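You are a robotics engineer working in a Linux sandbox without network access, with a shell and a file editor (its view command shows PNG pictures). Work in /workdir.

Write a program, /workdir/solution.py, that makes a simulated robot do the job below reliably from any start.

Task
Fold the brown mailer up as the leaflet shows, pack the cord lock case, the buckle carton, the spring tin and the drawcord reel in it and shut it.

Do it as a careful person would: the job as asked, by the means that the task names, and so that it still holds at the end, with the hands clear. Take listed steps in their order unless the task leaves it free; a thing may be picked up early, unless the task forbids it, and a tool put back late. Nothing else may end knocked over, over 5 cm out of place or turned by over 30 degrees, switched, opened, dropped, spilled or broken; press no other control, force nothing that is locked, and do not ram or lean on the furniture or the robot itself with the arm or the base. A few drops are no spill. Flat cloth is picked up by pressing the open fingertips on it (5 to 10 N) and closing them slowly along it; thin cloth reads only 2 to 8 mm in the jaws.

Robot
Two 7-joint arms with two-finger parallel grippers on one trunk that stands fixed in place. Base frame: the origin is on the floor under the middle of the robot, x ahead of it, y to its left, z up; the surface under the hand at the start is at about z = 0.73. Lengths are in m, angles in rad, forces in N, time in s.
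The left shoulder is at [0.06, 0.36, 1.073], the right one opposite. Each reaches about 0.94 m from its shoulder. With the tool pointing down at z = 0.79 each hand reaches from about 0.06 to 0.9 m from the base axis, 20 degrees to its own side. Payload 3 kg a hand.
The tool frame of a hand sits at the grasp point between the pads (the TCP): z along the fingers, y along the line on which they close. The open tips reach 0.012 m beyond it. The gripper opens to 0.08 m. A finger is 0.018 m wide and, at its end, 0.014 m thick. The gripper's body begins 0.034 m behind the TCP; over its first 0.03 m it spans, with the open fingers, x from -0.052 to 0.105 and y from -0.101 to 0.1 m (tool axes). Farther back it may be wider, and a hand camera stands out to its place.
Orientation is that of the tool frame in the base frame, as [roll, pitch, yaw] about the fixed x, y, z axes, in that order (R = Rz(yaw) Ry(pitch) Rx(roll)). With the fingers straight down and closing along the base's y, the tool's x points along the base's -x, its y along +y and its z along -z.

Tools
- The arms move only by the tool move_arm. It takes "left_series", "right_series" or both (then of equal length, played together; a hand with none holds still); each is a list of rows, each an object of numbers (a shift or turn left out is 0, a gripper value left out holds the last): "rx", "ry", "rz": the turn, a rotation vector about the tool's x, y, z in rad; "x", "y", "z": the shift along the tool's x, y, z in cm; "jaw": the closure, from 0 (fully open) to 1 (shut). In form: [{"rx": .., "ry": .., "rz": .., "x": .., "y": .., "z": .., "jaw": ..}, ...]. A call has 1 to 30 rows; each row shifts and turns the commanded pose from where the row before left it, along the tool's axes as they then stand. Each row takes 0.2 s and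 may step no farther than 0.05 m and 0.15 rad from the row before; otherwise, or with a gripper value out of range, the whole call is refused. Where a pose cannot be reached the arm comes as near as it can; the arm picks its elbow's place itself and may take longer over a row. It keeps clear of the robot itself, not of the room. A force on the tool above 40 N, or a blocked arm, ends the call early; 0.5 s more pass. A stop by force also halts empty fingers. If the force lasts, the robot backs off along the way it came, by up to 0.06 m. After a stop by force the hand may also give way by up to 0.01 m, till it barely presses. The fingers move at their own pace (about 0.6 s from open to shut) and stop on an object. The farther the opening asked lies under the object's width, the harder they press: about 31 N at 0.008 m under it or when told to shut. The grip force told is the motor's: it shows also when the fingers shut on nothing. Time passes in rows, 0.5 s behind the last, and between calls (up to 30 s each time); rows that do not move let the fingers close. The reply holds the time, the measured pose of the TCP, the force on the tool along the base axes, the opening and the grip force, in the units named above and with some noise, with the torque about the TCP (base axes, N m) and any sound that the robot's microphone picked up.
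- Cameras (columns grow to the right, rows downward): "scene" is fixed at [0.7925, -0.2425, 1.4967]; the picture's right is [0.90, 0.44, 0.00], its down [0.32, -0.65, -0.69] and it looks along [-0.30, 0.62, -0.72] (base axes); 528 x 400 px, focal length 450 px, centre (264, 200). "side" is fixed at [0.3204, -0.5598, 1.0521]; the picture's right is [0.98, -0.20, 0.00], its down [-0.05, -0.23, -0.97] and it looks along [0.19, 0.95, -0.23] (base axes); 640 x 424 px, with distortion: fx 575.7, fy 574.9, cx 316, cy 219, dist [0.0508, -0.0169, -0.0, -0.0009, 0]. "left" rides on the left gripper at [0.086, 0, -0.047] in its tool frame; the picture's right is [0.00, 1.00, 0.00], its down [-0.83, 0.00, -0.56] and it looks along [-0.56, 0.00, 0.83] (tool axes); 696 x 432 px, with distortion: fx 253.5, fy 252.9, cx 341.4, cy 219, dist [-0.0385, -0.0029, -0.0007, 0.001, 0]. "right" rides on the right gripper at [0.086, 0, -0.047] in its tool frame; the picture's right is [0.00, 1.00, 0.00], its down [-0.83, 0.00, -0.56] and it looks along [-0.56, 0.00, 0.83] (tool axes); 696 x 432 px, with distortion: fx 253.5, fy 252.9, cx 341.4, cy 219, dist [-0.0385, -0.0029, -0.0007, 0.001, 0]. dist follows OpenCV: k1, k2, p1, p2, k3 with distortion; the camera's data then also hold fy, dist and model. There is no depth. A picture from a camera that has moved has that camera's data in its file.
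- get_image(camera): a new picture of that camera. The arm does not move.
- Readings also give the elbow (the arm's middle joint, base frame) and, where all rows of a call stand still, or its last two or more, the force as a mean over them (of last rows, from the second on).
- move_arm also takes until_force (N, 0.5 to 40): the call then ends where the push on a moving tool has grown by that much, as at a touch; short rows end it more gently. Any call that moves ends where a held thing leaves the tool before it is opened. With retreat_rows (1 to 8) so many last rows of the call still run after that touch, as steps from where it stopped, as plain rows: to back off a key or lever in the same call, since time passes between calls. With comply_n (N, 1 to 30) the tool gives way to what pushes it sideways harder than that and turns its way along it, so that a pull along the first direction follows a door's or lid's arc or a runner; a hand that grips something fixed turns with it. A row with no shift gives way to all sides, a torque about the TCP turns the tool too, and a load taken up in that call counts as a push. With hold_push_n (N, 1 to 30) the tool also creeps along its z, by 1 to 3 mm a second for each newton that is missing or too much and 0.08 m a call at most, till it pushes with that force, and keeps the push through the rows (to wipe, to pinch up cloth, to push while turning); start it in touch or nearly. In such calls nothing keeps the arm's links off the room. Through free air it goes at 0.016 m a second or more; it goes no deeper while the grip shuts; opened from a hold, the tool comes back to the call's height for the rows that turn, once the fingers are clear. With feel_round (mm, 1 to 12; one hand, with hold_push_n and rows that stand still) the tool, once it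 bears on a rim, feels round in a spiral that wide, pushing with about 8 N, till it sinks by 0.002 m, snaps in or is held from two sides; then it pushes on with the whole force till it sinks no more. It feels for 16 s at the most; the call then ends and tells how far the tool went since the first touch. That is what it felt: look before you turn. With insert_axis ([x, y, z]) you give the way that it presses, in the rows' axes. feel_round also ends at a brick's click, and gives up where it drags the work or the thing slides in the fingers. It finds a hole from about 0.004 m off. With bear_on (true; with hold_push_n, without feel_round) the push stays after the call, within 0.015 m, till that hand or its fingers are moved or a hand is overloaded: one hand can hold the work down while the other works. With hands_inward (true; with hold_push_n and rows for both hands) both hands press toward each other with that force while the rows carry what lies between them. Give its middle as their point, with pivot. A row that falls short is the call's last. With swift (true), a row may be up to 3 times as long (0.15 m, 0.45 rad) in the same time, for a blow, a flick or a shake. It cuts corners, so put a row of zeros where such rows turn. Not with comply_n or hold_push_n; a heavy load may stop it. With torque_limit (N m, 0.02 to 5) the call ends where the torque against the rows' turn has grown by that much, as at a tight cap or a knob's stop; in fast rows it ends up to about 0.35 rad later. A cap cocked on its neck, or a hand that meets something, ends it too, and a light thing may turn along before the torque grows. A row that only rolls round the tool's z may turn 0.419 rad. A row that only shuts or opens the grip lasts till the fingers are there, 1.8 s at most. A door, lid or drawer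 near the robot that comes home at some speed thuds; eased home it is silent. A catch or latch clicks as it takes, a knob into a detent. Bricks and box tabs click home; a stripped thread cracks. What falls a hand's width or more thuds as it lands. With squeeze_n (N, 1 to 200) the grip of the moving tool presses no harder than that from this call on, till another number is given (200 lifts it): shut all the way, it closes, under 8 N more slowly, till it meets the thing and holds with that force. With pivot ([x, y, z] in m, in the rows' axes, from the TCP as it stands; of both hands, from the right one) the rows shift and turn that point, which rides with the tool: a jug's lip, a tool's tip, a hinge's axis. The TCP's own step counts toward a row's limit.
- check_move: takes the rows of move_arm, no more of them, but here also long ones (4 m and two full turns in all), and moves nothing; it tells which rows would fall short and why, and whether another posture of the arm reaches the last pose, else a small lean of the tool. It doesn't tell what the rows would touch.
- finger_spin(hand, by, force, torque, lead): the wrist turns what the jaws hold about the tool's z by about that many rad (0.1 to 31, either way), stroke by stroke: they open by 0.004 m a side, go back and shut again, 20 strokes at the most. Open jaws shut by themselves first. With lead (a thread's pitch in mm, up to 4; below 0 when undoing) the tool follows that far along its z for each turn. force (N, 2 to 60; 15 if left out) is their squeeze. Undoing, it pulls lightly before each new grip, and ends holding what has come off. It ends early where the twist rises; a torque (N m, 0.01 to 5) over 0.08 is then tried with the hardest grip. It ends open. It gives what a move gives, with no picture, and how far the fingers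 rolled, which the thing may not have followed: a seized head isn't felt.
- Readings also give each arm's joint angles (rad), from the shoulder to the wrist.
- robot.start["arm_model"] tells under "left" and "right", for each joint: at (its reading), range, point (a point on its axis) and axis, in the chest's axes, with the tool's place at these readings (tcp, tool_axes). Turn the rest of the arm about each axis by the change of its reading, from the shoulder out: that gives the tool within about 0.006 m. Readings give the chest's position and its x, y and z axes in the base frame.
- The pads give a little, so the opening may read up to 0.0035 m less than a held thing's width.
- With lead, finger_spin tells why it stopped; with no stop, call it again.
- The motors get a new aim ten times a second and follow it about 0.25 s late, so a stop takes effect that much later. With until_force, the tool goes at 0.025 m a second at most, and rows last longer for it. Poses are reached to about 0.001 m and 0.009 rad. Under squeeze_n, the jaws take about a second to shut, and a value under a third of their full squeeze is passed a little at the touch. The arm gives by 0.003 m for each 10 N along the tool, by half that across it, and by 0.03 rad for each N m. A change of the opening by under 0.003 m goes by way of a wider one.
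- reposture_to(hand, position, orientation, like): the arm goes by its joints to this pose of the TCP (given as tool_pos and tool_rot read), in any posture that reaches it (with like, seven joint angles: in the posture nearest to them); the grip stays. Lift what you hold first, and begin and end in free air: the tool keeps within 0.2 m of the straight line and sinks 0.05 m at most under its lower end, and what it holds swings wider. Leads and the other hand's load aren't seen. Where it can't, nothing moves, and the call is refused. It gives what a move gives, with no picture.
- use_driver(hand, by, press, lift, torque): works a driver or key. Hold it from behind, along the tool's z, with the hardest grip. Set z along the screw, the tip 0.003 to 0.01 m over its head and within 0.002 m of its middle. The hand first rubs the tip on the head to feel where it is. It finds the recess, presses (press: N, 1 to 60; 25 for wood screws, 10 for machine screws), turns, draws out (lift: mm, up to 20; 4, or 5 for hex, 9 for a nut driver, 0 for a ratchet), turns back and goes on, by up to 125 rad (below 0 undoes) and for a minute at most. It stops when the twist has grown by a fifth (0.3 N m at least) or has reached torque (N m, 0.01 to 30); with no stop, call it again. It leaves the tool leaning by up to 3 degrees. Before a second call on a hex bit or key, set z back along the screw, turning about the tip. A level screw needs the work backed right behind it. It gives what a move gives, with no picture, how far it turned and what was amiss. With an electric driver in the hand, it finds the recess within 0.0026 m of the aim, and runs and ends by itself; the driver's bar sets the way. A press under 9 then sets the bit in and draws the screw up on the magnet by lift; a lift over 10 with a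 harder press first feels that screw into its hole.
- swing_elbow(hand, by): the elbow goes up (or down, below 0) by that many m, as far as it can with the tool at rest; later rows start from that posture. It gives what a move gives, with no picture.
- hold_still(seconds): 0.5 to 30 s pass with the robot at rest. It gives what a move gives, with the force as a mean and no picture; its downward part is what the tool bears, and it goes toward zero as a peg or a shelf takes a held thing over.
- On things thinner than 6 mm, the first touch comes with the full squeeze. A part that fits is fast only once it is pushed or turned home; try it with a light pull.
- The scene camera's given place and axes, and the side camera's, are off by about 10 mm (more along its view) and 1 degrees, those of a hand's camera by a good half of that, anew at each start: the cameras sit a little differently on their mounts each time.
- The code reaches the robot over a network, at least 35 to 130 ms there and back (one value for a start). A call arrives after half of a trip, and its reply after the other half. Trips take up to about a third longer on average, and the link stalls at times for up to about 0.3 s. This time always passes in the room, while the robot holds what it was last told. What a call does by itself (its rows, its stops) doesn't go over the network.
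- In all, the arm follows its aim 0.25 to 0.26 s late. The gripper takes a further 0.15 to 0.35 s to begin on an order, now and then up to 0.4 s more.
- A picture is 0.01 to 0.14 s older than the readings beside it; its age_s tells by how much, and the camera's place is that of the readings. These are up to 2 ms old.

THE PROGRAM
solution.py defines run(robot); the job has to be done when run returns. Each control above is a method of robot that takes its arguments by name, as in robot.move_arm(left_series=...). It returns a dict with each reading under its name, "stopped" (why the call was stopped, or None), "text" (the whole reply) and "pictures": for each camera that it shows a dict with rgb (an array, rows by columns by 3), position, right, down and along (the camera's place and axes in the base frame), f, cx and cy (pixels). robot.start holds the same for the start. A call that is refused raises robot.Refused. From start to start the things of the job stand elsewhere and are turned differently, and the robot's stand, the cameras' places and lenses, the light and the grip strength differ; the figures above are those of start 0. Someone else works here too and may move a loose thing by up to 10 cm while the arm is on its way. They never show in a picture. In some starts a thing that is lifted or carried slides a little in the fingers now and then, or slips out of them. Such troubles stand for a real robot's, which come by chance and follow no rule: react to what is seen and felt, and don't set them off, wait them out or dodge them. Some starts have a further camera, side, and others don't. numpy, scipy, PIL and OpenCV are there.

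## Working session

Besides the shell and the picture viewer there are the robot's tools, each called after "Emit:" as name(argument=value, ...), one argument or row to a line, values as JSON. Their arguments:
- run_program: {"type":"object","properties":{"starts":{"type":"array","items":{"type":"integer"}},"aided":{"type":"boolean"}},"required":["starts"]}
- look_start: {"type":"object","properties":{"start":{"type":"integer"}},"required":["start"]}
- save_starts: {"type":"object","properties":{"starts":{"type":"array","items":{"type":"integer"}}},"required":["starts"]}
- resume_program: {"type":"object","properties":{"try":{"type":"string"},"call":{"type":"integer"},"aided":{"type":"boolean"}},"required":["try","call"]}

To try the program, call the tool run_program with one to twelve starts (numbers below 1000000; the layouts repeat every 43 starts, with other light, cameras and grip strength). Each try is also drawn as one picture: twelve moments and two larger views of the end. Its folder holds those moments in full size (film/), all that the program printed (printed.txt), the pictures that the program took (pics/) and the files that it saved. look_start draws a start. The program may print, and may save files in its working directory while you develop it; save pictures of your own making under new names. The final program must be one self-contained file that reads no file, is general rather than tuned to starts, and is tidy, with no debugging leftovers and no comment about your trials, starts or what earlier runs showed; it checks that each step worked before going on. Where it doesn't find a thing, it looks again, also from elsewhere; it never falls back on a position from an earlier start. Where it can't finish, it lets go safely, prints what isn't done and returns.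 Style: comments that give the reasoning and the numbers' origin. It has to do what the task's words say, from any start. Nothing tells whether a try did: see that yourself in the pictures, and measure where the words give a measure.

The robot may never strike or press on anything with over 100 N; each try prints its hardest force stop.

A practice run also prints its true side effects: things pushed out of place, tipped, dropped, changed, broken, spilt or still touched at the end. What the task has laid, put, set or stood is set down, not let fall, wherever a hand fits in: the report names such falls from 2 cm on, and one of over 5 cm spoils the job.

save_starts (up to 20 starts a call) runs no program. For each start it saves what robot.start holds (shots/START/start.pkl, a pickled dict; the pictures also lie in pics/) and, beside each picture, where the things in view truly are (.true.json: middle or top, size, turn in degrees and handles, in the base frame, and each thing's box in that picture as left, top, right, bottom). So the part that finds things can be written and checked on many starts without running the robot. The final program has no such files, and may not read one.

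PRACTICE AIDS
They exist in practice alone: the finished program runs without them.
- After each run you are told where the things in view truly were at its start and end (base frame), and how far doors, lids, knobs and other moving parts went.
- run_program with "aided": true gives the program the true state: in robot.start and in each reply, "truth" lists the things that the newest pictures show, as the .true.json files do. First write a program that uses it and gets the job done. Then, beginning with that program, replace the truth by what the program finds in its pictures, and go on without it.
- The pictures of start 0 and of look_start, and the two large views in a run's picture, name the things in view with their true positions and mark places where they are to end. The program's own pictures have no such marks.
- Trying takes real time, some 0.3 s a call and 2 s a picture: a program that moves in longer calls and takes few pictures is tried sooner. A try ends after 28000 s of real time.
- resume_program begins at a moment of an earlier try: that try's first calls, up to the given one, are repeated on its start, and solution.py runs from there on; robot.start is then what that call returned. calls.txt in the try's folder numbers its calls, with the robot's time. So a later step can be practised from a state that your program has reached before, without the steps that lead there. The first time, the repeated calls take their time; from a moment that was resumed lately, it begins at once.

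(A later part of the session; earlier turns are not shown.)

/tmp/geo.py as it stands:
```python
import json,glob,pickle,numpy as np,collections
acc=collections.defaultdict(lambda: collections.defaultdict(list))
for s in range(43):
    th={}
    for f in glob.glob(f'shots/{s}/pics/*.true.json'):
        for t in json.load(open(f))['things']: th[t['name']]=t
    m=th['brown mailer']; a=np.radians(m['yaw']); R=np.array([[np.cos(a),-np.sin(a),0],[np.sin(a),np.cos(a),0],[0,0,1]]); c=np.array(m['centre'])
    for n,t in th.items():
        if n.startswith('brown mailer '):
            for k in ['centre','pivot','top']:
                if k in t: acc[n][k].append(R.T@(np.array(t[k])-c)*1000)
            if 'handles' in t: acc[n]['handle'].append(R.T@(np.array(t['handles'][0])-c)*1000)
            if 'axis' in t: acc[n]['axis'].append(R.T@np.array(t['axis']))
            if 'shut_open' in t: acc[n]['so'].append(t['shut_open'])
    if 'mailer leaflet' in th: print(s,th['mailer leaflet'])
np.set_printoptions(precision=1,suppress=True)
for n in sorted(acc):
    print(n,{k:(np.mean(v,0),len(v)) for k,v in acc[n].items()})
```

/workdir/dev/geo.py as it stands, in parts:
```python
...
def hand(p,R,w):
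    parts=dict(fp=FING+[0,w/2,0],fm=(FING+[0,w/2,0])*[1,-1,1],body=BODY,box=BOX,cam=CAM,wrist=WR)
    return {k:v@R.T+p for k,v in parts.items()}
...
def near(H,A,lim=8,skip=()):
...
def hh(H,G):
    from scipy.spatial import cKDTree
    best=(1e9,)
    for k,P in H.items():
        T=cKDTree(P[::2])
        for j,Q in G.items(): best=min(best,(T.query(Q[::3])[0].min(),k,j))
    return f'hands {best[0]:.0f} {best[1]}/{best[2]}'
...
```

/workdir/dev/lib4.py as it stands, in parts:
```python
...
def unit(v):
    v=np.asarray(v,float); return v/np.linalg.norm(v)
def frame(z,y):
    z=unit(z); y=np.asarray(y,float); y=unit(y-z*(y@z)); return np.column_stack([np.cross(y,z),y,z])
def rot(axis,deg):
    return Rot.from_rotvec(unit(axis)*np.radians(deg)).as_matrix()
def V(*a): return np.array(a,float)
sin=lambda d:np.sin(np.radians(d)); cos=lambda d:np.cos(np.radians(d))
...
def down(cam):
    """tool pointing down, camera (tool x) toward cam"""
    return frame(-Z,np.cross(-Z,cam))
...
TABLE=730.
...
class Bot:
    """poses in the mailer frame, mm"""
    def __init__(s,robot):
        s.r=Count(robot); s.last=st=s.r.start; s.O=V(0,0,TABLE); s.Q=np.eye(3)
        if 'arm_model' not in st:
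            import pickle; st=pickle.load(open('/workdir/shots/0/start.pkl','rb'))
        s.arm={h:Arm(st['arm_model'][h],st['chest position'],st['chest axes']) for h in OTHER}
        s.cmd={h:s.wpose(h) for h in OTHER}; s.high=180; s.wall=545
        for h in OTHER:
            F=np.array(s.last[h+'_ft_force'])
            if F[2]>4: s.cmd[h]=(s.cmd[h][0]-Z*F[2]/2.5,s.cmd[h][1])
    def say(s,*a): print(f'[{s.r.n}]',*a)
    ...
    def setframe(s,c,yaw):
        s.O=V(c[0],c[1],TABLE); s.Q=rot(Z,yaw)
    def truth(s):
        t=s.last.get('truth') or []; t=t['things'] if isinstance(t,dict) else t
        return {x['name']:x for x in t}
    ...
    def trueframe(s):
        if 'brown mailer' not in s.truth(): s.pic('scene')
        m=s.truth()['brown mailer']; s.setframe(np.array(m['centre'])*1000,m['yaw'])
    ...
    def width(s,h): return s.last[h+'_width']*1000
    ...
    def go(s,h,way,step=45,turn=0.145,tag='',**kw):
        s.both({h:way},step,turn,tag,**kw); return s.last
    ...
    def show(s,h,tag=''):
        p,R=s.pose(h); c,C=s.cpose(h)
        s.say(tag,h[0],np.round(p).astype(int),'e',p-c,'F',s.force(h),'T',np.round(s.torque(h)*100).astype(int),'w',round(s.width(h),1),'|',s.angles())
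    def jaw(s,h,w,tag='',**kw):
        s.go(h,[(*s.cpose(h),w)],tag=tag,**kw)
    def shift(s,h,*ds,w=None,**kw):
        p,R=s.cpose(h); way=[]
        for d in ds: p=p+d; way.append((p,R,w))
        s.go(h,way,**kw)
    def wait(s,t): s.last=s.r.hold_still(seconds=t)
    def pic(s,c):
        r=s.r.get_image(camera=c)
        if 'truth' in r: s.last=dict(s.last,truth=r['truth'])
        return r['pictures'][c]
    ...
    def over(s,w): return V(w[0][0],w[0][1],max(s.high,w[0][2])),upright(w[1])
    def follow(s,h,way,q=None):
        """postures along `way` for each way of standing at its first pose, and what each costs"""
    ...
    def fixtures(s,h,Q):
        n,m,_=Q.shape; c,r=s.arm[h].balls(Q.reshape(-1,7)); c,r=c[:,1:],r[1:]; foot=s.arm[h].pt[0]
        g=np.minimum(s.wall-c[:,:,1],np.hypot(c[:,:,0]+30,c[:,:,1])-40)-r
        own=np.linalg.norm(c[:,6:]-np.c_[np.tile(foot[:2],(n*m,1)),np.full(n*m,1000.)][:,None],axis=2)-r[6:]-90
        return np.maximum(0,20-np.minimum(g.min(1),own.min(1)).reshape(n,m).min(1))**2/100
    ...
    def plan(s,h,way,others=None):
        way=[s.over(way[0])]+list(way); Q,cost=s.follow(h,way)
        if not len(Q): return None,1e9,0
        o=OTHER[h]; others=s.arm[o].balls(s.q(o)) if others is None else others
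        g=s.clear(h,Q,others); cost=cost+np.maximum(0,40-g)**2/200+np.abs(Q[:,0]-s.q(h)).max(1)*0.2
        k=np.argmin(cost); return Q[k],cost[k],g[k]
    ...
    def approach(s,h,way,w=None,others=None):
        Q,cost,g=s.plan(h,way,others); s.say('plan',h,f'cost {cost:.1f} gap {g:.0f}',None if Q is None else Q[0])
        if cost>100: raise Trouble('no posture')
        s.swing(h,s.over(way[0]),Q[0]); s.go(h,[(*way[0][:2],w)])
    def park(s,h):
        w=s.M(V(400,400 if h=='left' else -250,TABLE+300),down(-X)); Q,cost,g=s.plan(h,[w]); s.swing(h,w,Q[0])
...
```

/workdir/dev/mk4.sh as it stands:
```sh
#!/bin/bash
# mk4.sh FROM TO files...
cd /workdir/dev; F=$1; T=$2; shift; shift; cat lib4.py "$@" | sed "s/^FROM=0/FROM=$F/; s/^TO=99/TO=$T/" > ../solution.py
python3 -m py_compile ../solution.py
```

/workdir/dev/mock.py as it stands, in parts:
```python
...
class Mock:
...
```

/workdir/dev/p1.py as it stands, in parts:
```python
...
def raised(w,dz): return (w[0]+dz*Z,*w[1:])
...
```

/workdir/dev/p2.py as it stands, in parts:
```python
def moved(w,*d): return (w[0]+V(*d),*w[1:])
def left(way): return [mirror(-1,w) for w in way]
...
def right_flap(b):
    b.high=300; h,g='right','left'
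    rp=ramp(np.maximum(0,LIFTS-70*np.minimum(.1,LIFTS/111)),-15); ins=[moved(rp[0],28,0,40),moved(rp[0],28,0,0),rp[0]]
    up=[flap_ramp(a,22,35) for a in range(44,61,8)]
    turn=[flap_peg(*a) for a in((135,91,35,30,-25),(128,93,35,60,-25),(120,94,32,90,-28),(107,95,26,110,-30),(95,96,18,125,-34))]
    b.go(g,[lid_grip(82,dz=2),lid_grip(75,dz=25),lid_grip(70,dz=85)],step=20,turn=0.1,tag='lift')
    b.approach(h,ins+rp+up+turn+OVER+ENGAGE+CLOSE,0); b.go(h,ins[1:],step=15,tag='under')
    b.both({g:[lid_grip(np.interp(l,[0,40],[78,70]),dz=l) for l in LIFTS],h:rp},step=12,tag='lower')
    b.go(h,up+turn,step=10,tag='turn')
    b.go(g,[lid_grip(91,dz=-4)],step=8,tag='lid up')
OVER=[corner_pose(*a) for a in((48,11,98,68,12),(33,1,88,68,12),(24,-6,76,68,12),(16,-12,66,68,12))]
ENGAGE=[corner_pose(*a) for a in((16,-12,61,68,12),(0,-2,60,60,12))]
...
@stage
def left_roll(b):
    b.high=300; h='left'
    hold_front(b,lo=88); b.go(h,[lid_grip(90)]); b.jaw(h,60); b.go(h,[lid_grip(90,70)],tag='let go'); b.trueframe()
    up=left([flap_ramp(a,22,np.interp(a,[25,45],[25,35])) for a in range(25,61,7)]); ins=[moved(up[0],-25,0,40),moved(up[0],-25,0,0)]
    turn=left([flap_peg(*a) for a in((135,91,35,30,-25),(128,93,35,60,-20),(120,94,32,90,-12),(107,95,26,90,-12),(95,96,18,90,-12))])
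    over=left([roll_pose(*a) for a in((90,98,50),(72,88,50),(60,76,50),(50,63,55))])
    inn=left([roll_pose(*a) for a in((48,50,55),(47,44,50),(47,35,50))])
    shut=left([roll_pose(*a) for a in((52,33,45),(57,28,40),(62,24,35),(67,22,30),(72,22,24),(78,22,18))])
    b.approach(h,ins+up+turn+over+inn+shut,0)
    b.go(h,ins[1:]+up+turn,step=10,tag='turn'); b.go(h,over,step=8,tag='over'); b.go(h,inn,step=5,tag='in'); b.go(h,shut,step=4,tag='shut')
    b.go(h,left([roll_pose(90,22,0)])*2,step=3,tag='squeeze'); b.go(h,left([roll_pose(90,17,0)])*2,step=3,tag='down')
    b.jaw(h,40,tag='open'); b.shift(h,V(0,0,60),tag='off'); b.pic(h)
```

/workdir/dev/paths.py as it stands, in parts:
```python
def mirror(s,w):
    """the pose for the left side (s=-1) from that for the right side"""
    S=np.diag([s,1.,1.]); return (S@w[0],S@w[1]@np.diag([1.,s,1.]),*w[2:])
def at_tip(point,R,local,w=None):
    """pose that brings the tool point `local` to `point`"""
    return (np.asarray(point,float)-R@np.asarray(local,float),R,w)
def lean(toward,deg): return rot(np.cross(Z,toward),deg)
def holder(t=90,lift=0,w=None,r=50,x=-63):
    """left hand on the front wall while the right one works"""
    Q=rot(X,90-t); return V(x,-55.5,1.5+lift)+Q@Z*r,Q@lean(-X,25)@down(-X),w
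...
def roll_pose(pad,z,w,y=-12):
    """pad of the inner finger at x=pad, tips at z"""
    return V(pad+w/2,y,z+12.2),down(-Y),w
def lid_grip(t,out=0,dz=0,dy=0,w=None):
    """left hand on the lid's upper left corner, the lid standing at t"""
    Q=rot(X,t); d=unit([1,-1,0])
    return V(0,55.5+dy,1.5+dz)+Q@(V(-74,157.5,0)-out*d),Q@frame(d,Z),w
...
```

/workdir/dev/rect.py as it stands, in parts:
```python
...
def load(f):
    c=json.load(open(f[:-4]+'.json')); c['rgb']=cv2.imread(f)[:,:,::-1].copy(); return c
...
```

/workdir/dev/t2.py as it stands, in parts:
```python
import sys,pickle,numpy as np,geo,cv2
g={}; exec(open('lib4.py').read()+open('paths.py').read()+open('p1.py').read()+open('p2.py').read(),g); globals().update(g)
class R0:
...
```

View /tmp/m.png

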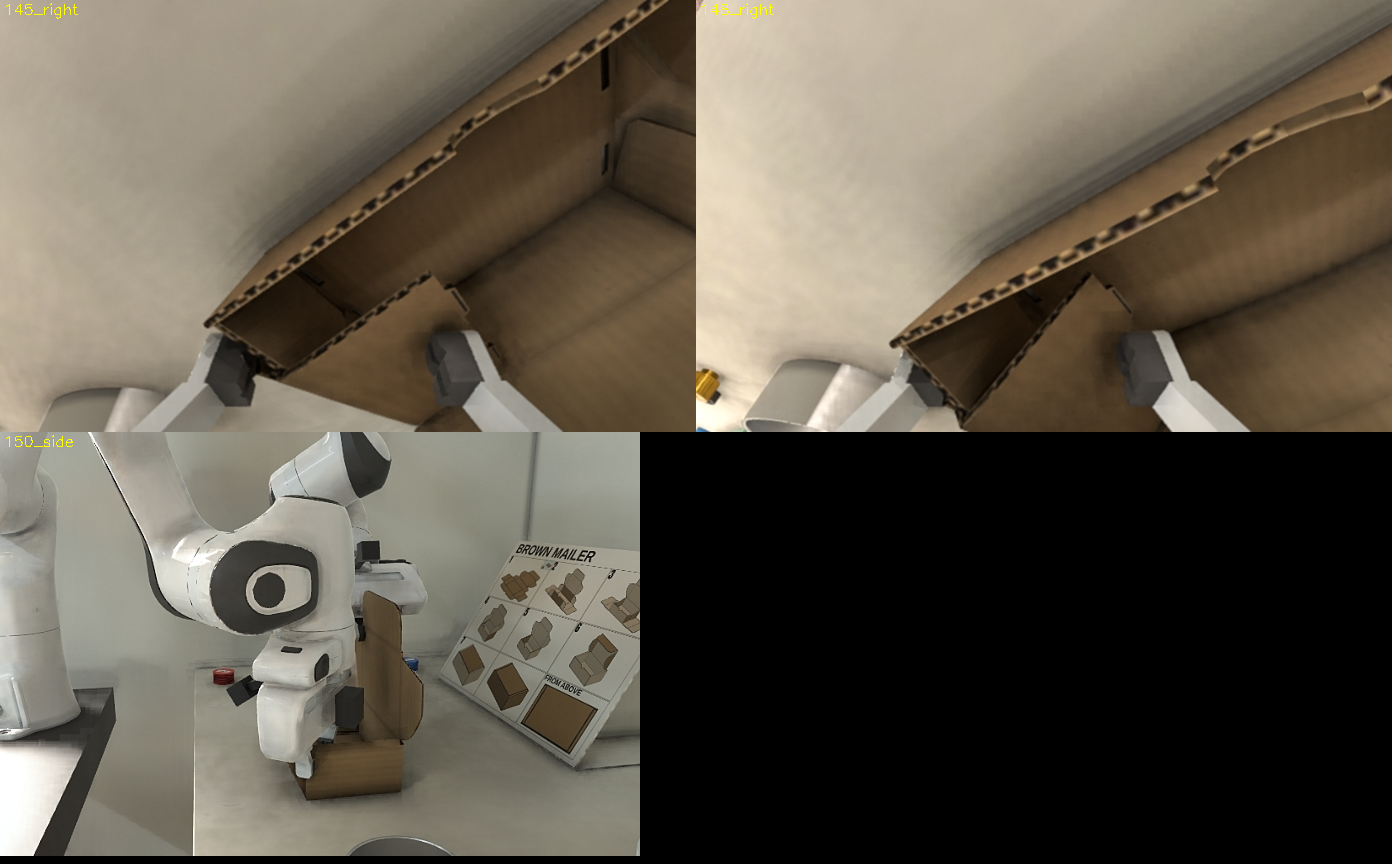

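```bash
cd /workdir/dev; python3 - <<'E'
import re
s=open('paths.py').read()
i=s.index('def lid_grip')
s=s[:i]+'''def lid_grip(t,out=0,dz=0,dy=0,w=None,L=0):
    """left hand on the lid's upper left corner, the back wall standing at t and the lid bent by L"""
    Q=rot(X,t+L); d=unit([1,-1,0])
    return V(0,55.5+dy,1.5+dz)+rot(X,t)@V(0,58,0)+Q@(V(-74,99.5,0)-out*d),Q@frame(d,Z),w
def straddle(phi,lam,mu):
    N=V(cos(phi),-sin(phi),0); T=V(sin(phi),cos(phi),0); return lean(N,lam)@lean(-T,mu)@down(-T)
def inner_at(x,y,z,w,phi,lam=0,mu=0): return at_tip(V(x,y,z),straddle(phi,lam,mu),(0,w/2,12.2),w)
def outer_at(x,y,z,w,phi,lam=0,mu=0): return at_tip(V(x,y,z),straddle(phi,lam,mu),(0,-w/2,12.2),w)
'''
open('paths.py','w').write(s)
s=open('p2.py').read()
i=s.index('OVER=['); j=s.index('@stage\ndef left_roll')
s=s[:i]+'''OVER=[inner_at(*a) for a in((86,-36,98,72,35,15),(72,-36,90,72,45,18),(60,-38,78,72,55,18),(54,-38,68,72,55,18))]
ENGAGE=[outer_at(*a) for a in((91,-80,45,68,53,18,3),(92,-68,46,64,50,16,8),(94,-56,48,60,46,12,13))]
CLOSE=[outer_at(*a) for a in((95,-54,41,57,45,5,15),(95,-54,34,54,45,0,15),(95,-54,28,40,45,0,12),(95,-54,25,28,45,0,8),(95,-54,25,18,45,0,8))]
@stage
def right_roll(b):
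    h,g='right','left'
    b.go(g,[lid_grip(88,dz=-4)],step=8,tag='lid up')
    b.go(h,OVER,step=8,tag='over'); b.pic(h)
    b.go(h,ENGAGE,step=5,tag='engage')
    b.go(g,[lid_grip(93,dz=-3,L=-3)],step=3,tag='lid up'); b.pic(h)
    b.go(h,CLOSE[:2],step=4,tag='in'); b.pic(h)
    b.go(h,CLOSE[2:4],step=4,tag='close'); b.pic(h); b.show(g)
    b.go(h,CLOSE[4:]*2,step=4,tag='squeeze'); b.pic(h)
    b.go(h,[outer_at(96,-50,25,22,25),outer_at(95,-35,25,20,0),outer_at(95,-22,25,20,0)],step=5,turn=0.1,tag='straight')
    b.go(h,[roll_pose(90,22,0,-22)]*2,step=3,tag='squeeze')
    b.go(h,[roll_pose(90,18,0,-22)]*2,step=3,tag='down'); b.show(g)
    b.jaw(h,40,tag='open'); b.shift(h,V(0,0,60),tag='off'); b.pic(h)
'''+s[j:]
s=s.replace("    b.go(g,[lid_grip(91,dz=-4)],step=8,tag='lid up')\n","")
open('p2.py','w').write(s)
E
cat > t3.py <<'E'
exec(open('lib4.py').read()); exec(open('paths.py').read()); exec(open('p2.py').read())
import geo
st=[dict(F=65,B=88,rO=90,rP=10,rI=10),dict(F=65,B=88,rO=90,rP=35,rI=15),dict(F=65,B=88,rO=90,rP=50,rI=20),dict(F=65,B=88,rO=90,rP=60,rI=25),
 dict(F=65,B=88,rO=90,rP=60,rI=25),dict(F=78,B=88,rO=90,rP=60,rI=25),dict(F=88,B=88,rO=90,rP=60,rI=35),
 dict(F=88,B=90,rO=90,rP=60,rI=60),dict(F=88,B=90,rO=90,rP=70,rI=70),dict(F=88,B=90,rO=90,rP=75,rI=80),dict(F=88,B=90,rO=90,rP=85,rI=88),dict(F=88,B=90,rO=90,rP=90,rI=90)]
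G=geo.hand(*lid_grip(93,L=-3)[:2],3)
for w,A in zip(OVER+ENGAGE+CLOSE,st):
    A=dict(A,rfe=90,rbe=90,lfe=72,lbe=72,lO=46); H=geo.hand(*w)
    print(np.round(w[0]),geo.near(H,A,10),geo.hh(H,G))
E
python3 t3.py
```

```text
[117. -58. 100.] fp-rI:-21 hands 115 body/cam
[ 99. -63.  90.] fp-rI:-14 hands 107 body/fp
[ 82. -69.  78.] fp-rI:-9 hands 99 body/fp
[ 76. -69.  68.] fp-rI:0 hands 96 body/fp
[ 73. -58.  67.] fm-F:2 fp-rI:-27 fm-rfe:3 hands 87 body/fp
[ 73. -48.  66.] fm-F:2 fm-rO:8 fp-rI:-28 fm-rfe:3 hands 81 body/fp
[ 73. -39.  66.] fm-F:1 fm-rO:0 fm-rP:5 fp-rI:-27 fm-rI:10 fm-rfe:1 hands 70 body/body
[ 73. -37.  55.] fm-F:0 fm-rO:-1 fm-rP:3 fp-rI:-27 fm-rI:8 fm-rfe:0 hands 58 body/fp
[ 74. -37.  46.] fm-F:0 fm-rO:-1 fm-rP:4 fp-rI:1 fm-rI:10 fm-rfe:0 hands 49 body/fp
[ 79. -42.  40.] fm-F:0 fm-rO:-1 fm-rP:7 fp-rI:-26 fm-rfe:0 hands 57 body/fp
[ 84. -45.  37.] fm-F:1 body-F:9 fm-rO:-1 fm-rP:9 body-rP:9 fp-rI:-22 fm-rI:8 fp-rfe:7 fm-rfe:0 hands 63 body/fp
[ 87. -49.  37.] fp-F:6 fm-F:1 body-F:9 fp-rO:3 fm-rO:-1 fp-rP:5 fm-rP:8 fp-rI:-18 fm-rI:7 fp-rfe:-21 fm-rfe:0 hands 68 body/fp
```

```bash
cd /workdir/dev; python3 - <<'E'
import json,glob
t=json.load(open('../shots/0/pics/000_scene.true.json')); t=t['things'] if isinstance(t,dict) else t
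for x in t:
    if 'mailer' not in x['name']: print({k:v for k,v in x.items() if k!='box'})
E
cat > p3.py <<'E'
def at(x,y,z,w=None): return V(x,y,z+12.2),down(-Y),w
PLACES={'spring tin':((33,-4),[(33,-38,14),(33,-32,14),(47,-3,14)]),'cord lock case':((-22,-6),[(-22,-41,20),(-22,-3,20)]),
        'buckle carton':((23,-23),[(-26,-23,0),(-1,-23,0)]),'drawcord reel':((-33,-23),[])}
@stage
def pack(b):
    h='left'; b.high=130
    if b.width('right')<10:
        b.go('right',left([holder(90)])); b.jaw('right',40); b.go('right',left([holder(90,r=130)])); b.park('right')
    for name,((x,y),push) in PLACES.items():
        b.pic('scene'); b.trueframe(); t=b.truth().get(name)
        if t is None: b.say('not seen',name); continue
        c=b.Q.T@(np.array(t['centre'])*1000-b.O); size=max(t['size'][:2])*1000
        yaws=[t['yaw']+90,t['yaw']-90] if size>50 else [180,135,-135,90]
        picks=[(V(c[0],c[1],12+12.2),b.Q.T@down(V(cos(a),sin(a),0))) for a in yaws]
        b.high=130; w=min(picks,key=lambda w:b.plan(h,[w,b.over(w),at(x,y,100),at(x,y,18)])[1])
        b.approach(h,[raised(w,30),w,b.over(w),at(x,y,100),at(x,y,18)],80); b.go(h,[w],step=15); b.jaw(h,0,tag='got')
        b.go(h,[raised(w,75),at(x,y,87),at(x,y,30),at(x,y,22),at(x,y,18)],turn=0.145,tag='set'); b.jaw(h,size+6)
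        way=[at(x,y,32)]
        if push: way+=[at(*push[0][:2],32,push[0][2])]*3+[at(*p[:2],18,p[2]) for p in push]
        b.go(h,way,step=12,tag='pushed'); b.shift(h,V(0,-5,15),V(0,-10,60))
    b.pic(h); b.trueframe()
    for name in PLACES:
        t=b.truth().get(name)
        if t: b.say(name,b.Q.T@(np.array(t['centre'])*1000-b.O),t['yaw'])
def sideways(lam=75): return lean(X,lam)@down(-X)
def ledge(z=0,w=50):
    """both fingers laid on the right wall's top"""
    return at_tip(V(90,-15,61+z),sideways(70),(-9,0,12.2),w)
def tuck_grip(T,cam,out=0,dz=0,w=None):
    Q=rot(X,T); R=lean(X,50)@down(cam*X)
    return V(0,55.5,167.1+dz)+Q@(V(62,0,35)-out*R[:,2]),Q@R,w
def wing_push(W,z=120):
    w=np.interp(W,[30,70,90,135],[10,40,40,28]); r=np.interp(W,[60,90,135],[40,27,32])
    c=V(82,55.5,z)+r*V(cos(W),-sin(W),0)+1.5*V(sin(W),cos(W),0)
    return at_tip(c,sideways(),(9,-w/2-np.interp(W,[70,90],[13.5,0]),12.2),w)
def hold_ledge(b,h):
    m=lambda w:mirror(1 if h=='right' else -1,w)
    b.go(h,[m(ledge(12)),m(ledge(0))],step=25); b.go(h,[m(ledge(-6))]*2,step=3,tag='ledge')
def wing(b,h):
    m=lambda way:[mirror(1 if h=='right' else -1,w) for w in way]
    b.go(h,m([wing_push(-12)])); b.go(h,m([wing_push(W) for W in range(0,91,10)]),step=8,tag='wing 90')
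    b.go(h,m([wing_push(W) for W in range(99,136,9)]),step=6,tag='wing 135')
    p,R,_=wing_push(135); p=V(p[0]-3,53,p[2])
    b.go(h,m([(V(p[0],51,p[2]),R,18),(p,R,10)]),tag='wing 160'); b.go(h,m([(V(p[0],54,p[2]),R,3)]*3),tag='wing shut')
    b.go(h,m([(V(p[0],45,p[2]),R,50)]*3+[(V(p[0]+70,45,p[2]),R,50)]),tag='wing free')
@stage
def tuck(b):
    b.high=200; b.trueframe()
    b.approach('left',left([moved(ledge(),50,0,40),ledge(),moved(wing_push(-12),40,0,0),wing_push(0),wing_push(135)]),50); hold_ledge(b,'left')
    b.high=300; h='right'
    ways={c:[tuck_grip(0,c,50)]+[tuck_grip(T,c) for T in range(0,131,10)] for c in(-1,1)}
    c=min(ways,key=lambda c:b.plan(h,ways[c])[1]); b.approach(h,ways[c],50); b.go(h,[tuck_grip(0,c)],step=20); b.jaw(h,0,tag='tuck')
    b.go(h,[tuck_grip(T,c) for T in range(8,129,8)],tag='tuck 128'); b.go(h,[tuck_grip(T,c) for T in range(120,63,-8)])
    b.jaw(h,24); b.go(h,[tuck_grip(64,c,60)],tag='tuck free')
@stage
def wings(b):
    h='right'; b.high=260
    b.approach(h,[moved(wing_push(-12),40,0,0),wing_push(0),wing_push(135),ledge()],10); wing(b,h); b.pic(h); b.pic('side')
    b.go(h,[moved(ledge(),50,0,30)]); hold_ledge(b,h)
    b.go('left',left([ledge(10),moved(ledge(),60,0,30),moved(wing_push(-12),40,0,0)])); wing(b,'left'); b.pic('left')
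def on_lid(psi,u=90):
    c=V(68,55.5-u*cos(psi)+1.5*sin(psi),59.5+u*sin(psi)+1.5*cos(psi)); return at_tip(c,sideways(),(-9,-13.5,12.2),0)
def roof(psi,T,lam=10,s=35):
    K=V(0,55.5-107.6*cos(psi),59.5+107.6*sin(psi)); a=psi-T
    F=K+s*V(0,-cos(a),sin(a))+1.5*V(0,sin(a),cos(a)); n=V(0,sin(psi),cos(psi)); d=V(0,cos(lam),sin(lam))
    w=min(80,(1.5-(F-V(0,55.5,59.5))@n)/(d@n)); return at_tip(F+V(25,0,0),lean(-Y,lam)@down(X),(0,w/2,12.2),w)
@stage
def shut(b):
    h,g='right','left'
    b.go(g,left([moved(ledge(),50,0,30)])); hold_ledge(b,g)
    b.go(h,[ledge(10),moved(ledge(),50,0,30),moved(on_lid(98),60,0,0),on_lid(98)])
    b.go(h,[on_lid(a) for a in range(90,59,-5)],step=10,tag='lid 60'); b.pic(g)
    b.go(h,[on_lid(a) for a in range(57,44,-3)],step=6,tag='lid 45'); b.pic(g)
    b.go(h,[on_lid(a) for a in range(40,19,-5)],step=10,tag='lid 20')
    b.go(h,[on_lid(a) for a in range(30,71,10)]+[moved(on_lid(70),40,0,30)],tag='lid free'); b.pic('side')
    b.high=260; way=[roof(*a) for a in((52,55),(44,60),(36,70),(32,85),(30,100),(29,112),(25,109),(21,105))]
    b.approach(h,[raised(way[0],30)]+way,way[0][2]); b.go(h,way[:6],step=6,tag='roof'); b.pic(h); b.go(h,way[6:],step=4,tag='entered'); b.pic(h)
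    R=way[0][1]; press=lambda y,z:at_tip(V(25,y,z),R,(0,-35,12.2),70)
    b.go(h,[press(0,81),press(-2,72),press(-4,64),press(-4,60),press(-4,59)],step=4,tag='shut'); b.wait(2)
    b.shift(h,V(0,0,60),tag='off'); b.shift(g,V(0,0,15),V(-50,0,40),tag='off'); b.pic('side'); b.wait(5); b.pic('scene')
E
python3 - <<'E'
s=open('/workdir/dev/lib4.py').read()
s=s.replace("        own=np.linalg.norm","        g[:,:11]=np.minimum(g[:,:11],c[:,:11,2]-TABLE-r[:11]-20)\n        own=np.linalg.norm")
open('/workdir/dev/lib4.py','w').write(s)
E
cat mock.py
```

```text
{'name': 'cord lock case', 'centre': [0.448, 0.426, 0.741], 'size': [0.064, 0.044, 0.022], 'yaw': 75.0, 'tilt': 0, 'foot_top_z': [0.73, 0.752]}
{'name': 'buckle carton', 'centre': [0.6, 0.409, 0.74], 'size': [0.062, 0.04, 0.021], 'yaw': -19.0, 'tilt': 0, 'foot_top_z': [0.73, 0.751]}
{'name': 'spring tin', 'centre': [0.742, 0.546, 0.74], 'size': [0.041, 0.041, 0.02], 'yaw': 11.0, 'tilt': 0, 'foot_top_z': [0.73, 0.75]}
{'name': 'drawcord reel', 'centre': [0.36, 0.527, 0.74], 'size': [0.042, 0.042, 0.021], 'yaw': 147.0, 'tilt': 0, 'foot_top_z': [0.73, 0.751]}
{'name': 'liner ring', 'centre': [0.475, -0.165, 0.75], 'size': [0.1, 0.1, 0.04], 'yaw': -90.0, 'tilt': 0, 'foot_top_z': [0.73, 0.77]}
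"""kinematics-only stand-in for the robot: mock.py start [x y yaw]"""
import sys,pickle,json,glob,time,numpy as np
from scipy.spatial.transform import Rotation as Rot
g={}; exec(open('/workdir/solution.py').read(),g)
class Mock:
    class Refused(Exception): pass
    def __init__(s,n,pose=None):
        s.st=pickle.load(open(f'/workdir/shots/{n}/start.pkl','rb')); T={}
        for f in glob.glob(f'/workdir/shots/{n}/pics/*.true.json'):
            t=json.load(open(f)); t=t['things'] if isinstance(t,dict) else t
            for x in t: T[x['name']]=x
        if pose: T['brown mailer'].update(centre=[pose[0],pose[1],.731],yaw=pose[2])
        T['brown mailer front wall']=dict(name='brown mailer front wall',now=90)
        s.T=T; s.arm={h:g['Arm'](s.st['arm_model'][h],s.st['chest position'],s.st['chest axes']) for h in('left','right')}
        s.q={h:np.array([s.st[h+'_joint angles']]) for h in s.arm}; s.w={h:.08 for h in s.arm}; s.t=0; s.cmd={h:[x[0] for x in s.arm[h].fk(s.q[h])[:2]] for h in s.arm}
        s.start=dict(s.st,**s.reply()); s.ming=(1e9,0); s.n=0; s.log=[]
    def reply(s):
        r=dict(stopped=None,text='',clock=s.t,truth=list(s.T.values()))
        for h,a in s.arm.items():
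            p,R,_,_=a.fk(s.q[h]); r.update({h+'_tool_pos':p[0]/1000,h+'_tool_rot':Rot.from_matrix(R[0]).as_euler('xyz'),h+'_ft_force':[0,0,0],h+'_ft_torque':[0,0,0],h+'_width':s.w[h],h+'_finger_force':0,h+'_joint angles':s.q[h][0]})
        return r
    def check(s):
        d=g['gap'](s.arm['left'].balls(s.q['left']),s.arm['right'].balls(s.q['right']))[0]; s.ming=min(s.ming,(d,s.n)); s.log.append((s.n,d,s.q['left'][0],s.q['right'][0],dict(s.w)))
    def move_arm(s,left_series=None,right_series=None,**kw):
        s.n+=1; S={h:x for h,x in(('left',left_series),('right',right_series)) if x}
        for i in range(max(map(len,S.values()))):
            for h,x in S.items():
                row=x[i]; p,R=s.cmd[h]; d=np.array([row.get(c,0) for c in'xyz'])*10; rv=[row.get('r'+c,0) for c in'xyz']
                assert np.linalg.norm(d)<=50 and np.linalg.norm(rv)<=.15
                s.cmd[h]=p+R@d,R@Rot.from_rotvec(rv).as_matrix(); s.q[h],_=s.arm[h].solve(s.q[h],*s.cmd[h],10)
                if 'jaw' in row: s.w[h]=.08*(1-row['jaw'])
            s.t+=.2; s.check()
        s.t+=.6; return s.reply()
    def reposture_to(s,hand,position,orientation,like):
        s.n+=1; s.cmd[hand]=np.array(position)*1000,Rot.from_euler('xyz',orientation).as_matrix(); q0=s.q[hand]; q1,_=s.arm[hand].solve(np.array([like]),*s.cmd[hand],10)
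        for u in np.linspace(0,1,12): s.q[hand]=q0+(q1-q0)*u; s.check()
        s.t+=3; return s.reply()
    def hold_still(s,seconds): s.n+=1; s.t+=seconds; return s.reply()
    def get_image(s,camera): s.n+=1; return dict(s.reply(),pictures={camera:s.st['pictures'].get(camera)})
if __name__=='__main__':
    m=Mock(int(sys.argv[1]),[float(x) for x in sys.argv[2:]]); t=time.time(); g['run'](m); print('least gap',m.ming,'cpu',time.time()-t)
```

```bash
cd /workdir/dev; ./mk4.sh 4 13 paths.py p1.py p2.py p3.py && python3 mock.py 0 0.434 0.129 -90 | grep -E "plan|===|TROUBLE|OFF|least|Error|differs" | cut -c1-150 | tail -32
```

```text
[0] === stage 4 left_side t=0 real 0
[0] plan right cost 1.1 gap 265 [ 0.4 -0.   0.6  2.2  0.   1.  -0.7]
[7] plan left cost 129.5 gap 32 [-0.2 -0.3  0.3  2.5  0.1  0.9 -1.6]
[7] TROUBLE no posture
[8] === end t=11 real 1 F=90 M(0,0,1) y-90 t0
least gap (np.float64(265.1383030628942), 2) cpu 0.6729319095611572
```

```bash
cd /workdir/dev; python3 mock.py 0 0.49 0.13 -90 | grep -E "plan|===|TROUBLE|OFF|least|Error|differs" | cut -c1-150 | tail -32
```

```text
[0] === stage 4 left_side t=0 real 0
[0] plan right cost 1.0 gap 259 [ 0.9  0.1 -0.   2.1  0.   1.  -0.7]
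[7] plan left cost 3.8 gap 38 [ 0.8 -0.2 -0.7  2.4 -0.2  0.9 -1.3]
[17] plan left cost 9.3 gap 129 [ 0.  -0.4 -0.   2.6 -0.   0.9 -1.6]
[25] === stage 5 take_lid t=56 real 2
[25] plan left cost 1.6 gap 123 [ 0.3  0.1 -0.1  2.1  0.   1.   1.9]
[35] === stage 6 right_ears t=71 real 2
[35] plan right cost 0.8 gap 73 [-0.6  0.3  1.3  2.  -0.3  1.  -0.8]
[45] === stage 7 right_flap t=98 real 3
[46] plan right cost 1.0 gap 101 [ 0.3 -0.2  0.3  2.4  0.1  0.9 -1.1]
[52] === stage 8 right_roll t=116 real 3
[70] === stage 9 left_roll t=135 real 4
[70] plan right cost 0.9 gap 81 [ 0.9  0.1 -0.   2.1  0.   1.  -0.7]
[79] plan left cost 5.2 gap 11 [-0.3 -0.4  0.3  2.6  0.2  1.  -1.7]
[92] === stage 10 pack t=172 real 5
[97] plan left cost 115.3 gap 193 [-0.1  0.7 -0.2  1.5  0.2  0.9  0.4]
[97] TROUBLE no posture
[98] === end t=178 real 5 F=90 M(0,0,1) y-90 t0
least gap (np.float64(10.642960133241282), 86) cpu 5.331555128097534
```

```bash
cd /workdir/dev; sed -i 's/s.wall=545/s.wall=650/' lib4.py; ./mk4.sh 8 13 paths.py p1.py p2.py p3.py; sed -i 's/^FROM=8/FROM=4/' ../solution.py; python3 mock.py 0 0.49 0.13 -90 | grep -E "plan|===|TROUBLE|OFF|least|Error|differs" | cut -c1-150 | tail -22
```

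```text
[17] plan left cost 0.7 gap 129 [ 0.  -0.4 -0.   2.6 -0.   0.9 -1.6]
[25] === stage 5 take_lid t=56 real 1
[25] plan left cost 1.6 gap 123 [ 0.3  0.1 -0.1  2.1  0.   1.   1.9]
[35] === stage 6 right_ears t=71 real 2
[35] plan right cost 0.8 gap 73 [-0.6  0.3  1.3  2.  -0.3  1.  -0.8]
[45] === stage 7 right_flap t=98 real 2
[46] plan right cost 1.0 gap 101 [ 0.3 -0.2  0.3  2.4  0.1  0.9 -1.1]
[52] === stage 8 right_roll t=116 real 3
[70] === stage 9 left_roll t=135 real 3
[70] plan right cost 0.9 gap 81 [ 0.9  0.1 -0.   2.1  0.   1.  -0.7]
[79] plan left cost 5.2 gap 11 [-0.3 -0.4  0.3  2.6  0.2  1.  -1.7]
[92] === stage 10 pack t=172 real 3
[97] plan left cost 0.5 gap 193 [-0.1  0.7 -0.2  1.5  0.2  0.9  0.4]
[107] plan left cost 0.4 gap 239 [-0.1 -0.  -0.   2.7 -0.   0.4 -0.4]
[117] plan left cost 0.4 gap 196 [ 0.2  0.3 -0.2  2.2  0.1  0.6  1. ]
[127] plan left cost 4.4 gap 244 [-0.4 -0.1 -0.1  2.9 -0.   0.4  0.3]
[137] === stage 11 tuck t=237 real 5
[137] plan left cost 0.3 gap 323 [-0.  -0.1  0.2  2.6  0.1  0.6  1.7]
[142] plan right cost 186.1 gap 112 [ 1.4  0.4 -0.8  1.8  0.3  1.1  2.1]
[142] TROUBLE no posture
[143] === end t=246 real 6 F=90 M(0,0,1) y-90 t0
least gap (np.float64(10.642960133241282), 86) cpu 5.985708951950073
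```

```bash
cd /workdir/dev; cat > t4.py <<'E'
import sys; sys.argv=['x']; exec(open('mock.py').read().split("if __name__")[0]); globals().update({k:v for k,v in g.items() if not k.startswith('__')})
m=Mock(0,[.49,.13,-90]); b=Bot(m); b.trueframe(); b.high=300
print(b.arm['right'].lo,b.arm['right'].hi)
def tg(T,cam,lam,L=0):
    Q=rot(X,T+L); R=lean(X,lam)@down(cam*X)
    return V(0,55.5,59.5)+rot(X,L)@V(0,0,107.6)+Q@V(62,0,35),Q@R
for h,s in(('right',1),('left',-1)):
  for lam in(40,50,60,70):
    for c in(-1,1):
        o=[]
        for Tm in(90,105,120,135):
            way=[mirror(s,tg(T,c,lam)) for T in range(0,Tm+1,15)]
            Q,cost=b.follow(h,[b.over(way[0])]+way); k=cost.argmin(); o.append(f'{cost[k]:.1f}')
        print(h,lam,c,o,Q[k,-1])
for h,s in(('right',1),('left',-1)):
    way=[mirror(s,w) for w in [moved(wing_push(-12),40,0,0),wing_push(0),wing_push(135),ledge(),on_lid(90),on_lid(20)]]
    Q,cost=b.follow(h,[b.over(way[0])]+way); k=cost.argmin(); print(h,cost[k],Q[k,-1])
E
python3 t4.py
```

```text
[-2.9 -1.7 -2.9  0.1 -2.9 -0.6 -3.6] [2.9 1.7 2.9 3.  2.9 3.1 2.1]
right 40 -1 ['246.7', '250.0', '250.0', '249.9'] [ 0.5  0.9  0.2  2.2  2.8  2.  -2.2]
right 40 1 ['214.8', '217.7', '217.5', '218.6'] [ 1.2  1.  -0.4  2.2 -2.9  2.   1.4]
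right 50 -1 ['177.6', '181.2', '181.1', '181.1'] [ 0.8  0.8 -0.1  2.2  2.8  2.  -2.1]
right 50 1 ['289.2', '291.6', '308.5', '311.4'] [-0.4  1.7  1.1  1.8 -1.5 -0.6 -3. ]
right 60 -1 ['22.0', '128.9', '131.8', '131.8'] [ 1.1  0.8 -0.4  2.2  2.9  1.9 -1.9]
right 60 1 ['205.5', '211.5', '233.5', '239.2'] [-0.4  1.7  1.   1.8 -1.6 -0.6 -2.8]
right 70 -1 ['5.9', '7.3', '9.3', '11.3'] [ 1.2  0.9 -0.6  2.2  2.8  1.9 -1.8]
right 70 1 ['144.7', '166.9', '188.9', '211.6'] [-0.5  1.7  1.   1.8 -1.7 -0.6 -2.6]
left 40 -1 ['1.2', '1.1', '1.1', '1.1'] [ 0.1  0.8 -0.1  2.4  2.2  2.3 -2.2]
left 40 1 ['198.4', '225.5', '316.6', '387.4'] [-1.2  1.7  0.8  2.  -2.1 -0.6 -2.5]
left 50 -1 ['1.1', '1.1', '1.1', '1.1'] [-0.   0.8 -0.1  2.4  2.   2.1 -2.2]
left 50 1 ['181.8', '212.5', '241.8', '352.1'] [-1.2  1.7  0.9  1.9 -2.2 -0.6 -2.3]
left 60 -1 ['1.0', '1.0', '1.0', '1.0'] [-0.1  0.7 -0.   2.4  1.9  1.9 -2.2]
left 60 1 ['132.9', '210.6', '235.3', '259.4'] [ 0.9  1.1 -0.8  2.5  2.7  2.5 -3.6]
left 70 -1 ['1.0', '1.0', '1.0', '1.0'] [-0.1  0.7 -0.   2.3  1.7  1.8 -2.2]
left 70 1 ['160.1', '201.7', '228.6', '252.6'] [ 1.1  1.2 -1.   2.4  2.7  2.6 -3.6]
right 1.2014068419131567 [ 0.9  0.6 -0.4  2.2  2.1  1.3  0.4]
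left 0.3580716446564364 [ 0.1  0.5 -0.1  2.4  1.5  1.4  0.3]
```

```bash
cd /workdir/dev; python3 - <<'E'
s=open('p3.py').read()
i=s.index('@stage\ndef tuck'); j=s.index('def on_lid')
s=s[:i]+'''@stage
def tuck(b):
    b.high=200; b.trueframe(); b.park('left')
    b.approach('right',[moved(ledge(),50,0,40),ledge(),moved(wing_push(-12),40,0,0),wing_push(0),wing_push(135)],50); hold_ledge(b,'right')
    b.high=300; h='left'; m=lambda *a,**k:mirror(-1,tuck_grip(*a,**k))
    b.approach(h,[m(0,50)]+[m(T) for T in range(0,131,10)]+[m(64,60)]+left([moved(wing_push(-12),60,-60,60),wing_push(0),wing_push(135),ledge()]),50)
    b.go(h,[m(0)],step=20); b.jaw(h,0,tag='tuck')
    b.go(h,[m(T) for T in range(8,129,8)],tag='tuck 128'); b.go(h,[m(T) for T in range(120,63,-8)])
    b.jaw(h,24); b.go(h,[m(64,60)],tag='tuck free')
@stage
def wings(b):
    h='left'
    b.go(h,left([moved(wing_push(-12),60,-60,60),moved(wing_push(-12),40,0,0)])); wing(b,h); b.pic(h); b.pic('side')
    b.go(h,left([moved(ledge(),50,0,30)])); hold_ledge(b,h)
    b.go('right',[ledge(10),moved(ledge(),60,0,30),moved(wing_push(-12),40,0,0)]); wing(b,'right'); b.pic('right')
'''+s[j:]
s=s.replace("def tuck_grip(T,cam,out=0,dz=0,w=None):\n    Q=rot(X,T); R=lean(X,50)@down(cam*X)","def tuck_grip(T,out=0,dz=0,w=None):\n    Q=rot(X,T); R=lean(X,55)@down(-X)")
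s=s.replace("""    b.go(g,left([moved(ledge(),50,0,30)])); hold_ledge(b,g)
    b.go(h,[ledge(10),moved(ledge(),50,0,30),moved(on_lid(98),60,0,0),on_lid(98)])""","    b.go(h,[moved(on_lid(98),60,0,0),on_lid(98)])")
open('p3.py','w').write(s)
E
./mk4.sh 4 13 paths.py p1.py p2.py p3.py; python3 mock.py 0 0.49 0.13 -90 | grep -E "plan|===|TROUBLE|OFF|least|Error|differs" | cut -c1-150 | tail -9
cat > t5.py <<'E'
exec(open('lib4.py').read()); exec(open('paths.py').read()); exec(open('p2.py').read()); exec(open('p3.py').read())
import geo
A0=dict(F=90,B=90,rO=90,rP=90,rI=90,lO=90,lP=90,lI=90,rfe=90,rbe=90,lfe=90,lbe=90)
def t(n,w,**A):
    H=geo.hand(w[0],w[1],w[2] if len(w)>2 and w[2] is not None else 3); print(n,geo.near(H,dict(A0,**A),7))
t('ledge',ledge())
for T in(0,60,90,128): t(f'tuck{T}',tuck_grip(T),T=T)
t('tuck free',tuck_grip(64,60,w=24),T=64)
for W in(-12,0,40,70,90,110,135): t(f'wing{W}',wing_push(W),T=65,rW=max(W,0))
p,R,_=wing_push(135); t('shut',(V(p[0]-3,54,p[2]),R,3),T=65,rW=178)
for a in(90,60,40,20): t(f'lid{a}',on_lid(a),T=65,rW=90,L=90-a); t('  holder',ledge(),T=65,rW=90,L=90-a)
for a in((52,55),(44,60),(32,85),(29,112),(21,105)): t(f'roof{a} w={roof(*a)[2]:.0f}',roof(*a),T=a[1],L=90-a[0],rW=90,lW=90)
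for x,y,w in((33,-4,47),(-22,-6,70),(47,-3,14),(23,-23,68),(-33,-23,48)): t('pack',at(x,y,18,w))
E
python3 t5.py
```

```text
[127] plan left cost 4.4 gap 244 [-0.4 -0.1 -0.1  2.9 -0.   0.4  0.3]
[137] === stage 11 tuck t=237 real 6
[139] plan right cost 5.0 gap 227 [ 1.7  0.3 -1.1  2.2  0.4  0.8  2. ]
[143] plan left cost 0.5 gap 122 [ 0.  -0.1  0.2  2.3  0.   0.9  1.8]
[151] === stage 12 wings t=264 real 7
[171] === stage 13 shut t=291 real 7
[179] plan right cost 0.4 gap 66 [ 0.8  0.3  0.1  1.9 -0.   0.9 -0.7]
[193] === end t=323 real 7 F=90 M(0,0,1) y-90 t0
least gap (np.float64(10.642960133241282), 86) cpu 7.3973541259765625
ledge fm-F:2 fp-rO:2 fm-rO:2 fp-rP:0 fm-rP:0 fp-rI:2 fm-rI:2 fm-rfe:4 fp-rbe:6 body-rW:-1
tuck0 fp-T:-25 fm-T:0
tuck60 fp-T:-25 fm-T:0
tuck90 fp-T:-16 fm-T:-25 body-rO:6 body-rP:4 body-rI:6
tuck128 cam-F:3 body-B:-9 fm-L:6 body-L:-0 fp-T:0 fm-T:-25 body-rO:-13 body-rP:-3 body-rI:-6 body-rbe:-10 body-rW:-20 box-rW:1
tuck free 
wing-12 
wing0 fm-rW:-9
wing40 fm-rW:-9
wing70 fm-rW:-13
wing90 fm-rW:-22
wing110 fp-L:5 fp-rW:6 fm-rW:0
wing135 fp-L:3 fp-rW:3 fm-rW:0
shut fp-L:-25 fm-L:2 fp-rW:-24 fm-rW:1
lid90 fm-L:-15 fm-T:0 fm-rW:0
  holder fm-F:2 fp-rO:2 fm-rO:2 fp-rP:0 fm-rP:0 fp-rI:2 fm-rI:2 fm-rfe:4 fp-rbe:6 fp-rW:4
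lid60 fm-L:-14 fm-rW:2
  holder fm-F:2 fp-rO:2 fm-rO:2 fp-rP:0 fm-rP:0 fp-rI:2 fm-rI:2 fm-rfe:4 fp-rbe:6 fp-rW:0
lid40 fm-L:-14 fm-rW:3
  holder fm-F:2 fp-L:5 fp-rO:2 fm-rO:2 fp-rP:0 fm-rP:0 fp-rI:2 fm-rI:2 fm-rfe:4 fp-rbe:6 fp-rW:0 fm-rW:1
lid20 fp-L:5 fm-L:-14 fm-rW:4
  holder fm-F:2 fp-L:2 fp-rO:2 fm-rO:2 fp-rP:0 fm-rP:0 fp-rI:2 fm-rI:2 fm-rfe:4 fp-rbe:6 fp-rW:1 fm-rW:0
roof(52, 55) w=33 fm-L:5 fp-T:-16 fm-T:4
roof(44, 60) w=38 fm-L:-4 fp-T:-16 fm-T:3
roof(32, 85) w=54 fm-L:-36 fp-T:-16
roof(29, 112) w=55 fm-L:-53 fp-T:0
roof(21, 105) w=69 fp-F:3 fm-L:0 fp-T:-16
pack box-L:6 body-rO:5 fm-rP:4 body-rP:3 fm-rI:3 body-rI:5 fm-rfe:7
pack body-lO:5 fp-lP:4 body-lP:3 fp-lI:2 body-lI:5 fp-lfe:6
pack box-L:5 body-rO:5 fm-rP:7 body-rP:3 fm-rI:5 body-rI:5
pack body-rO:5 fm-rP:4 body-rP:3 fm-rI:2 body-rI:5 fm-rfe:6
pack body-lO:5 fp-lP:4 body-lP:3 fp-lI:2 body-lI:5 fp-lfe:6
```

```bash
cd /workdir/dev; cat >> t5.py <<'E'
print()
for lam in(55,62,70):
  for T in(100,108,116):
    Q=rot(X,T); R=lean(X,lam)@down(-X); t(f'{lam} {T}',(V(0,55.5,167.1)+Q@V(65,0,35),Q@R,4),T=T)
E
python3 t5.py | tail -9
```

```text
55 100 fp-T:0 fm-T:0 body-rO:-7 body-rP:-3 body-rI:-3
55 108 fp-T:0 fm-T:0 body-rO:-15 body-rP:-3 body-rI:-10 body-rbe:-1
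55 116 body-B:6 fp-T:1 fm-T:0 body-rO:-20 body-rP:-3 body-rI:-14 body-rbe:-14 body-rW:-5 box-rW:5
62 100 fp-T:0 fm-T:0 body-rO:-5 body-rP:-3 body-rI:1 box-rW:5
62 108 fp-T:0 fm-T:0 body-rO:-11 body-rP:-3 body-rI:-4 body-rbe:-0 body-rW:5 box-rW:3
62 116 body-B:5 fp-T:1 fm-T:0 body-rO:-15 body-rP:-3 body-rI:-8 body-rbe:-11 body-rW:-11 box-rW:1
70 100 fp-T:0 fm-T:0 body-rO:0 body-rP:-0 body-rI:3 box-rW:1
70 108 fp-T:0 fm-T:0 body-rO:-5 body-rP:-3 body-rI:3 body-rbe:1 body-rW:-2 box-rW:0
70 116 body-B:6 fp-T:1 fm-T:0 body-rO:-9 body-rP:-3 body-rI:3 body-rbe:-4 body-rW:-20 box-rW:-1
```

```bash
cd /workdir/dev; python3 - <<'E'
s=open('p3.py').read()
s=s.replace("def ledge(z=0,w=50):","def ledge(z=0,w=50,x=89):").replace("return at_tip(V(90,-15,61+z),sideways(70),(-9,0,12.2),w)","return at_tip(V(x,-17,61+z),sideways(75),(-9,0,12.2),w)")
s=s.replace("""    Q=rot(X,T); R=lean(X,55)@down(-X)
    return V(0,55.5,167.1+dz)+Q@""","""    L=-0.12*T; Q=rot(X,T+L); R=lean(X,55)@down(-X)
    return V(0,55.5,59.5+dz)+rot(X,L)@V(0,0,107.6)+Q@""")
s=s.replace("range(0,131,10)]+[m(64,60)]","range(0,101,10)]+[m(50,60)]").replace("[m(T) for T in range(8,129,8)],tag='tuck 128'); b.go(h,[m(T) for T in range(120,63,-8)])","[m(T) for T in range(10,101,9)]+[m(100)]*5,tag='tuck 100'); b.go(h,[m(T) for T in range(95,49,-9)])").replace("m(64,60)","m(50,60)")
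s=s.replace("((52,55),(44,60),(36,70),(32,85),(30,100),(29,112),(25,109),(21,105))","((56,46),(44,52),(36,65),(32,85),(30,100),(29,112),(25,109),(22,106))")
open('p3.py','w').write(s)
s=open('p2.py').read()
s=s.replace("""    h,g='right','left'
    b.go(g,[lid_grip(88,dz=-4)]""","""    h,g='right','left'; b.setframe((489,127.5),-90)
    b.go(g,[lid_grip(88,dz=-4)]""")
open('p2.py','w').write(s)
E
./mk4.sh 8 13 paths.py p1.py p2.py p3.py; grep -n "trueframe\|setframe" p2.py | cut -c1-120
```

```text
7:    if to: b.setframe(to,-90); b.go(h,[m(90,1)],step=15,tag='slid')
26:    b.high=300; b.trueframe(); hold_front(b,(490,YC)); b.trueframe(); ears(b,-1,-55.5)
35:    b.high=300; b.trueframe()
58:    h,g='right','left'; b.setframe((489,127.5),-90)
73:    hold_front(b,lo=88); b.go(h,[lid_grip(90)]); b.jaw(h,60); b.go(h,[lid_grip(90,70)],tag='let go'); b.trueframe()
```

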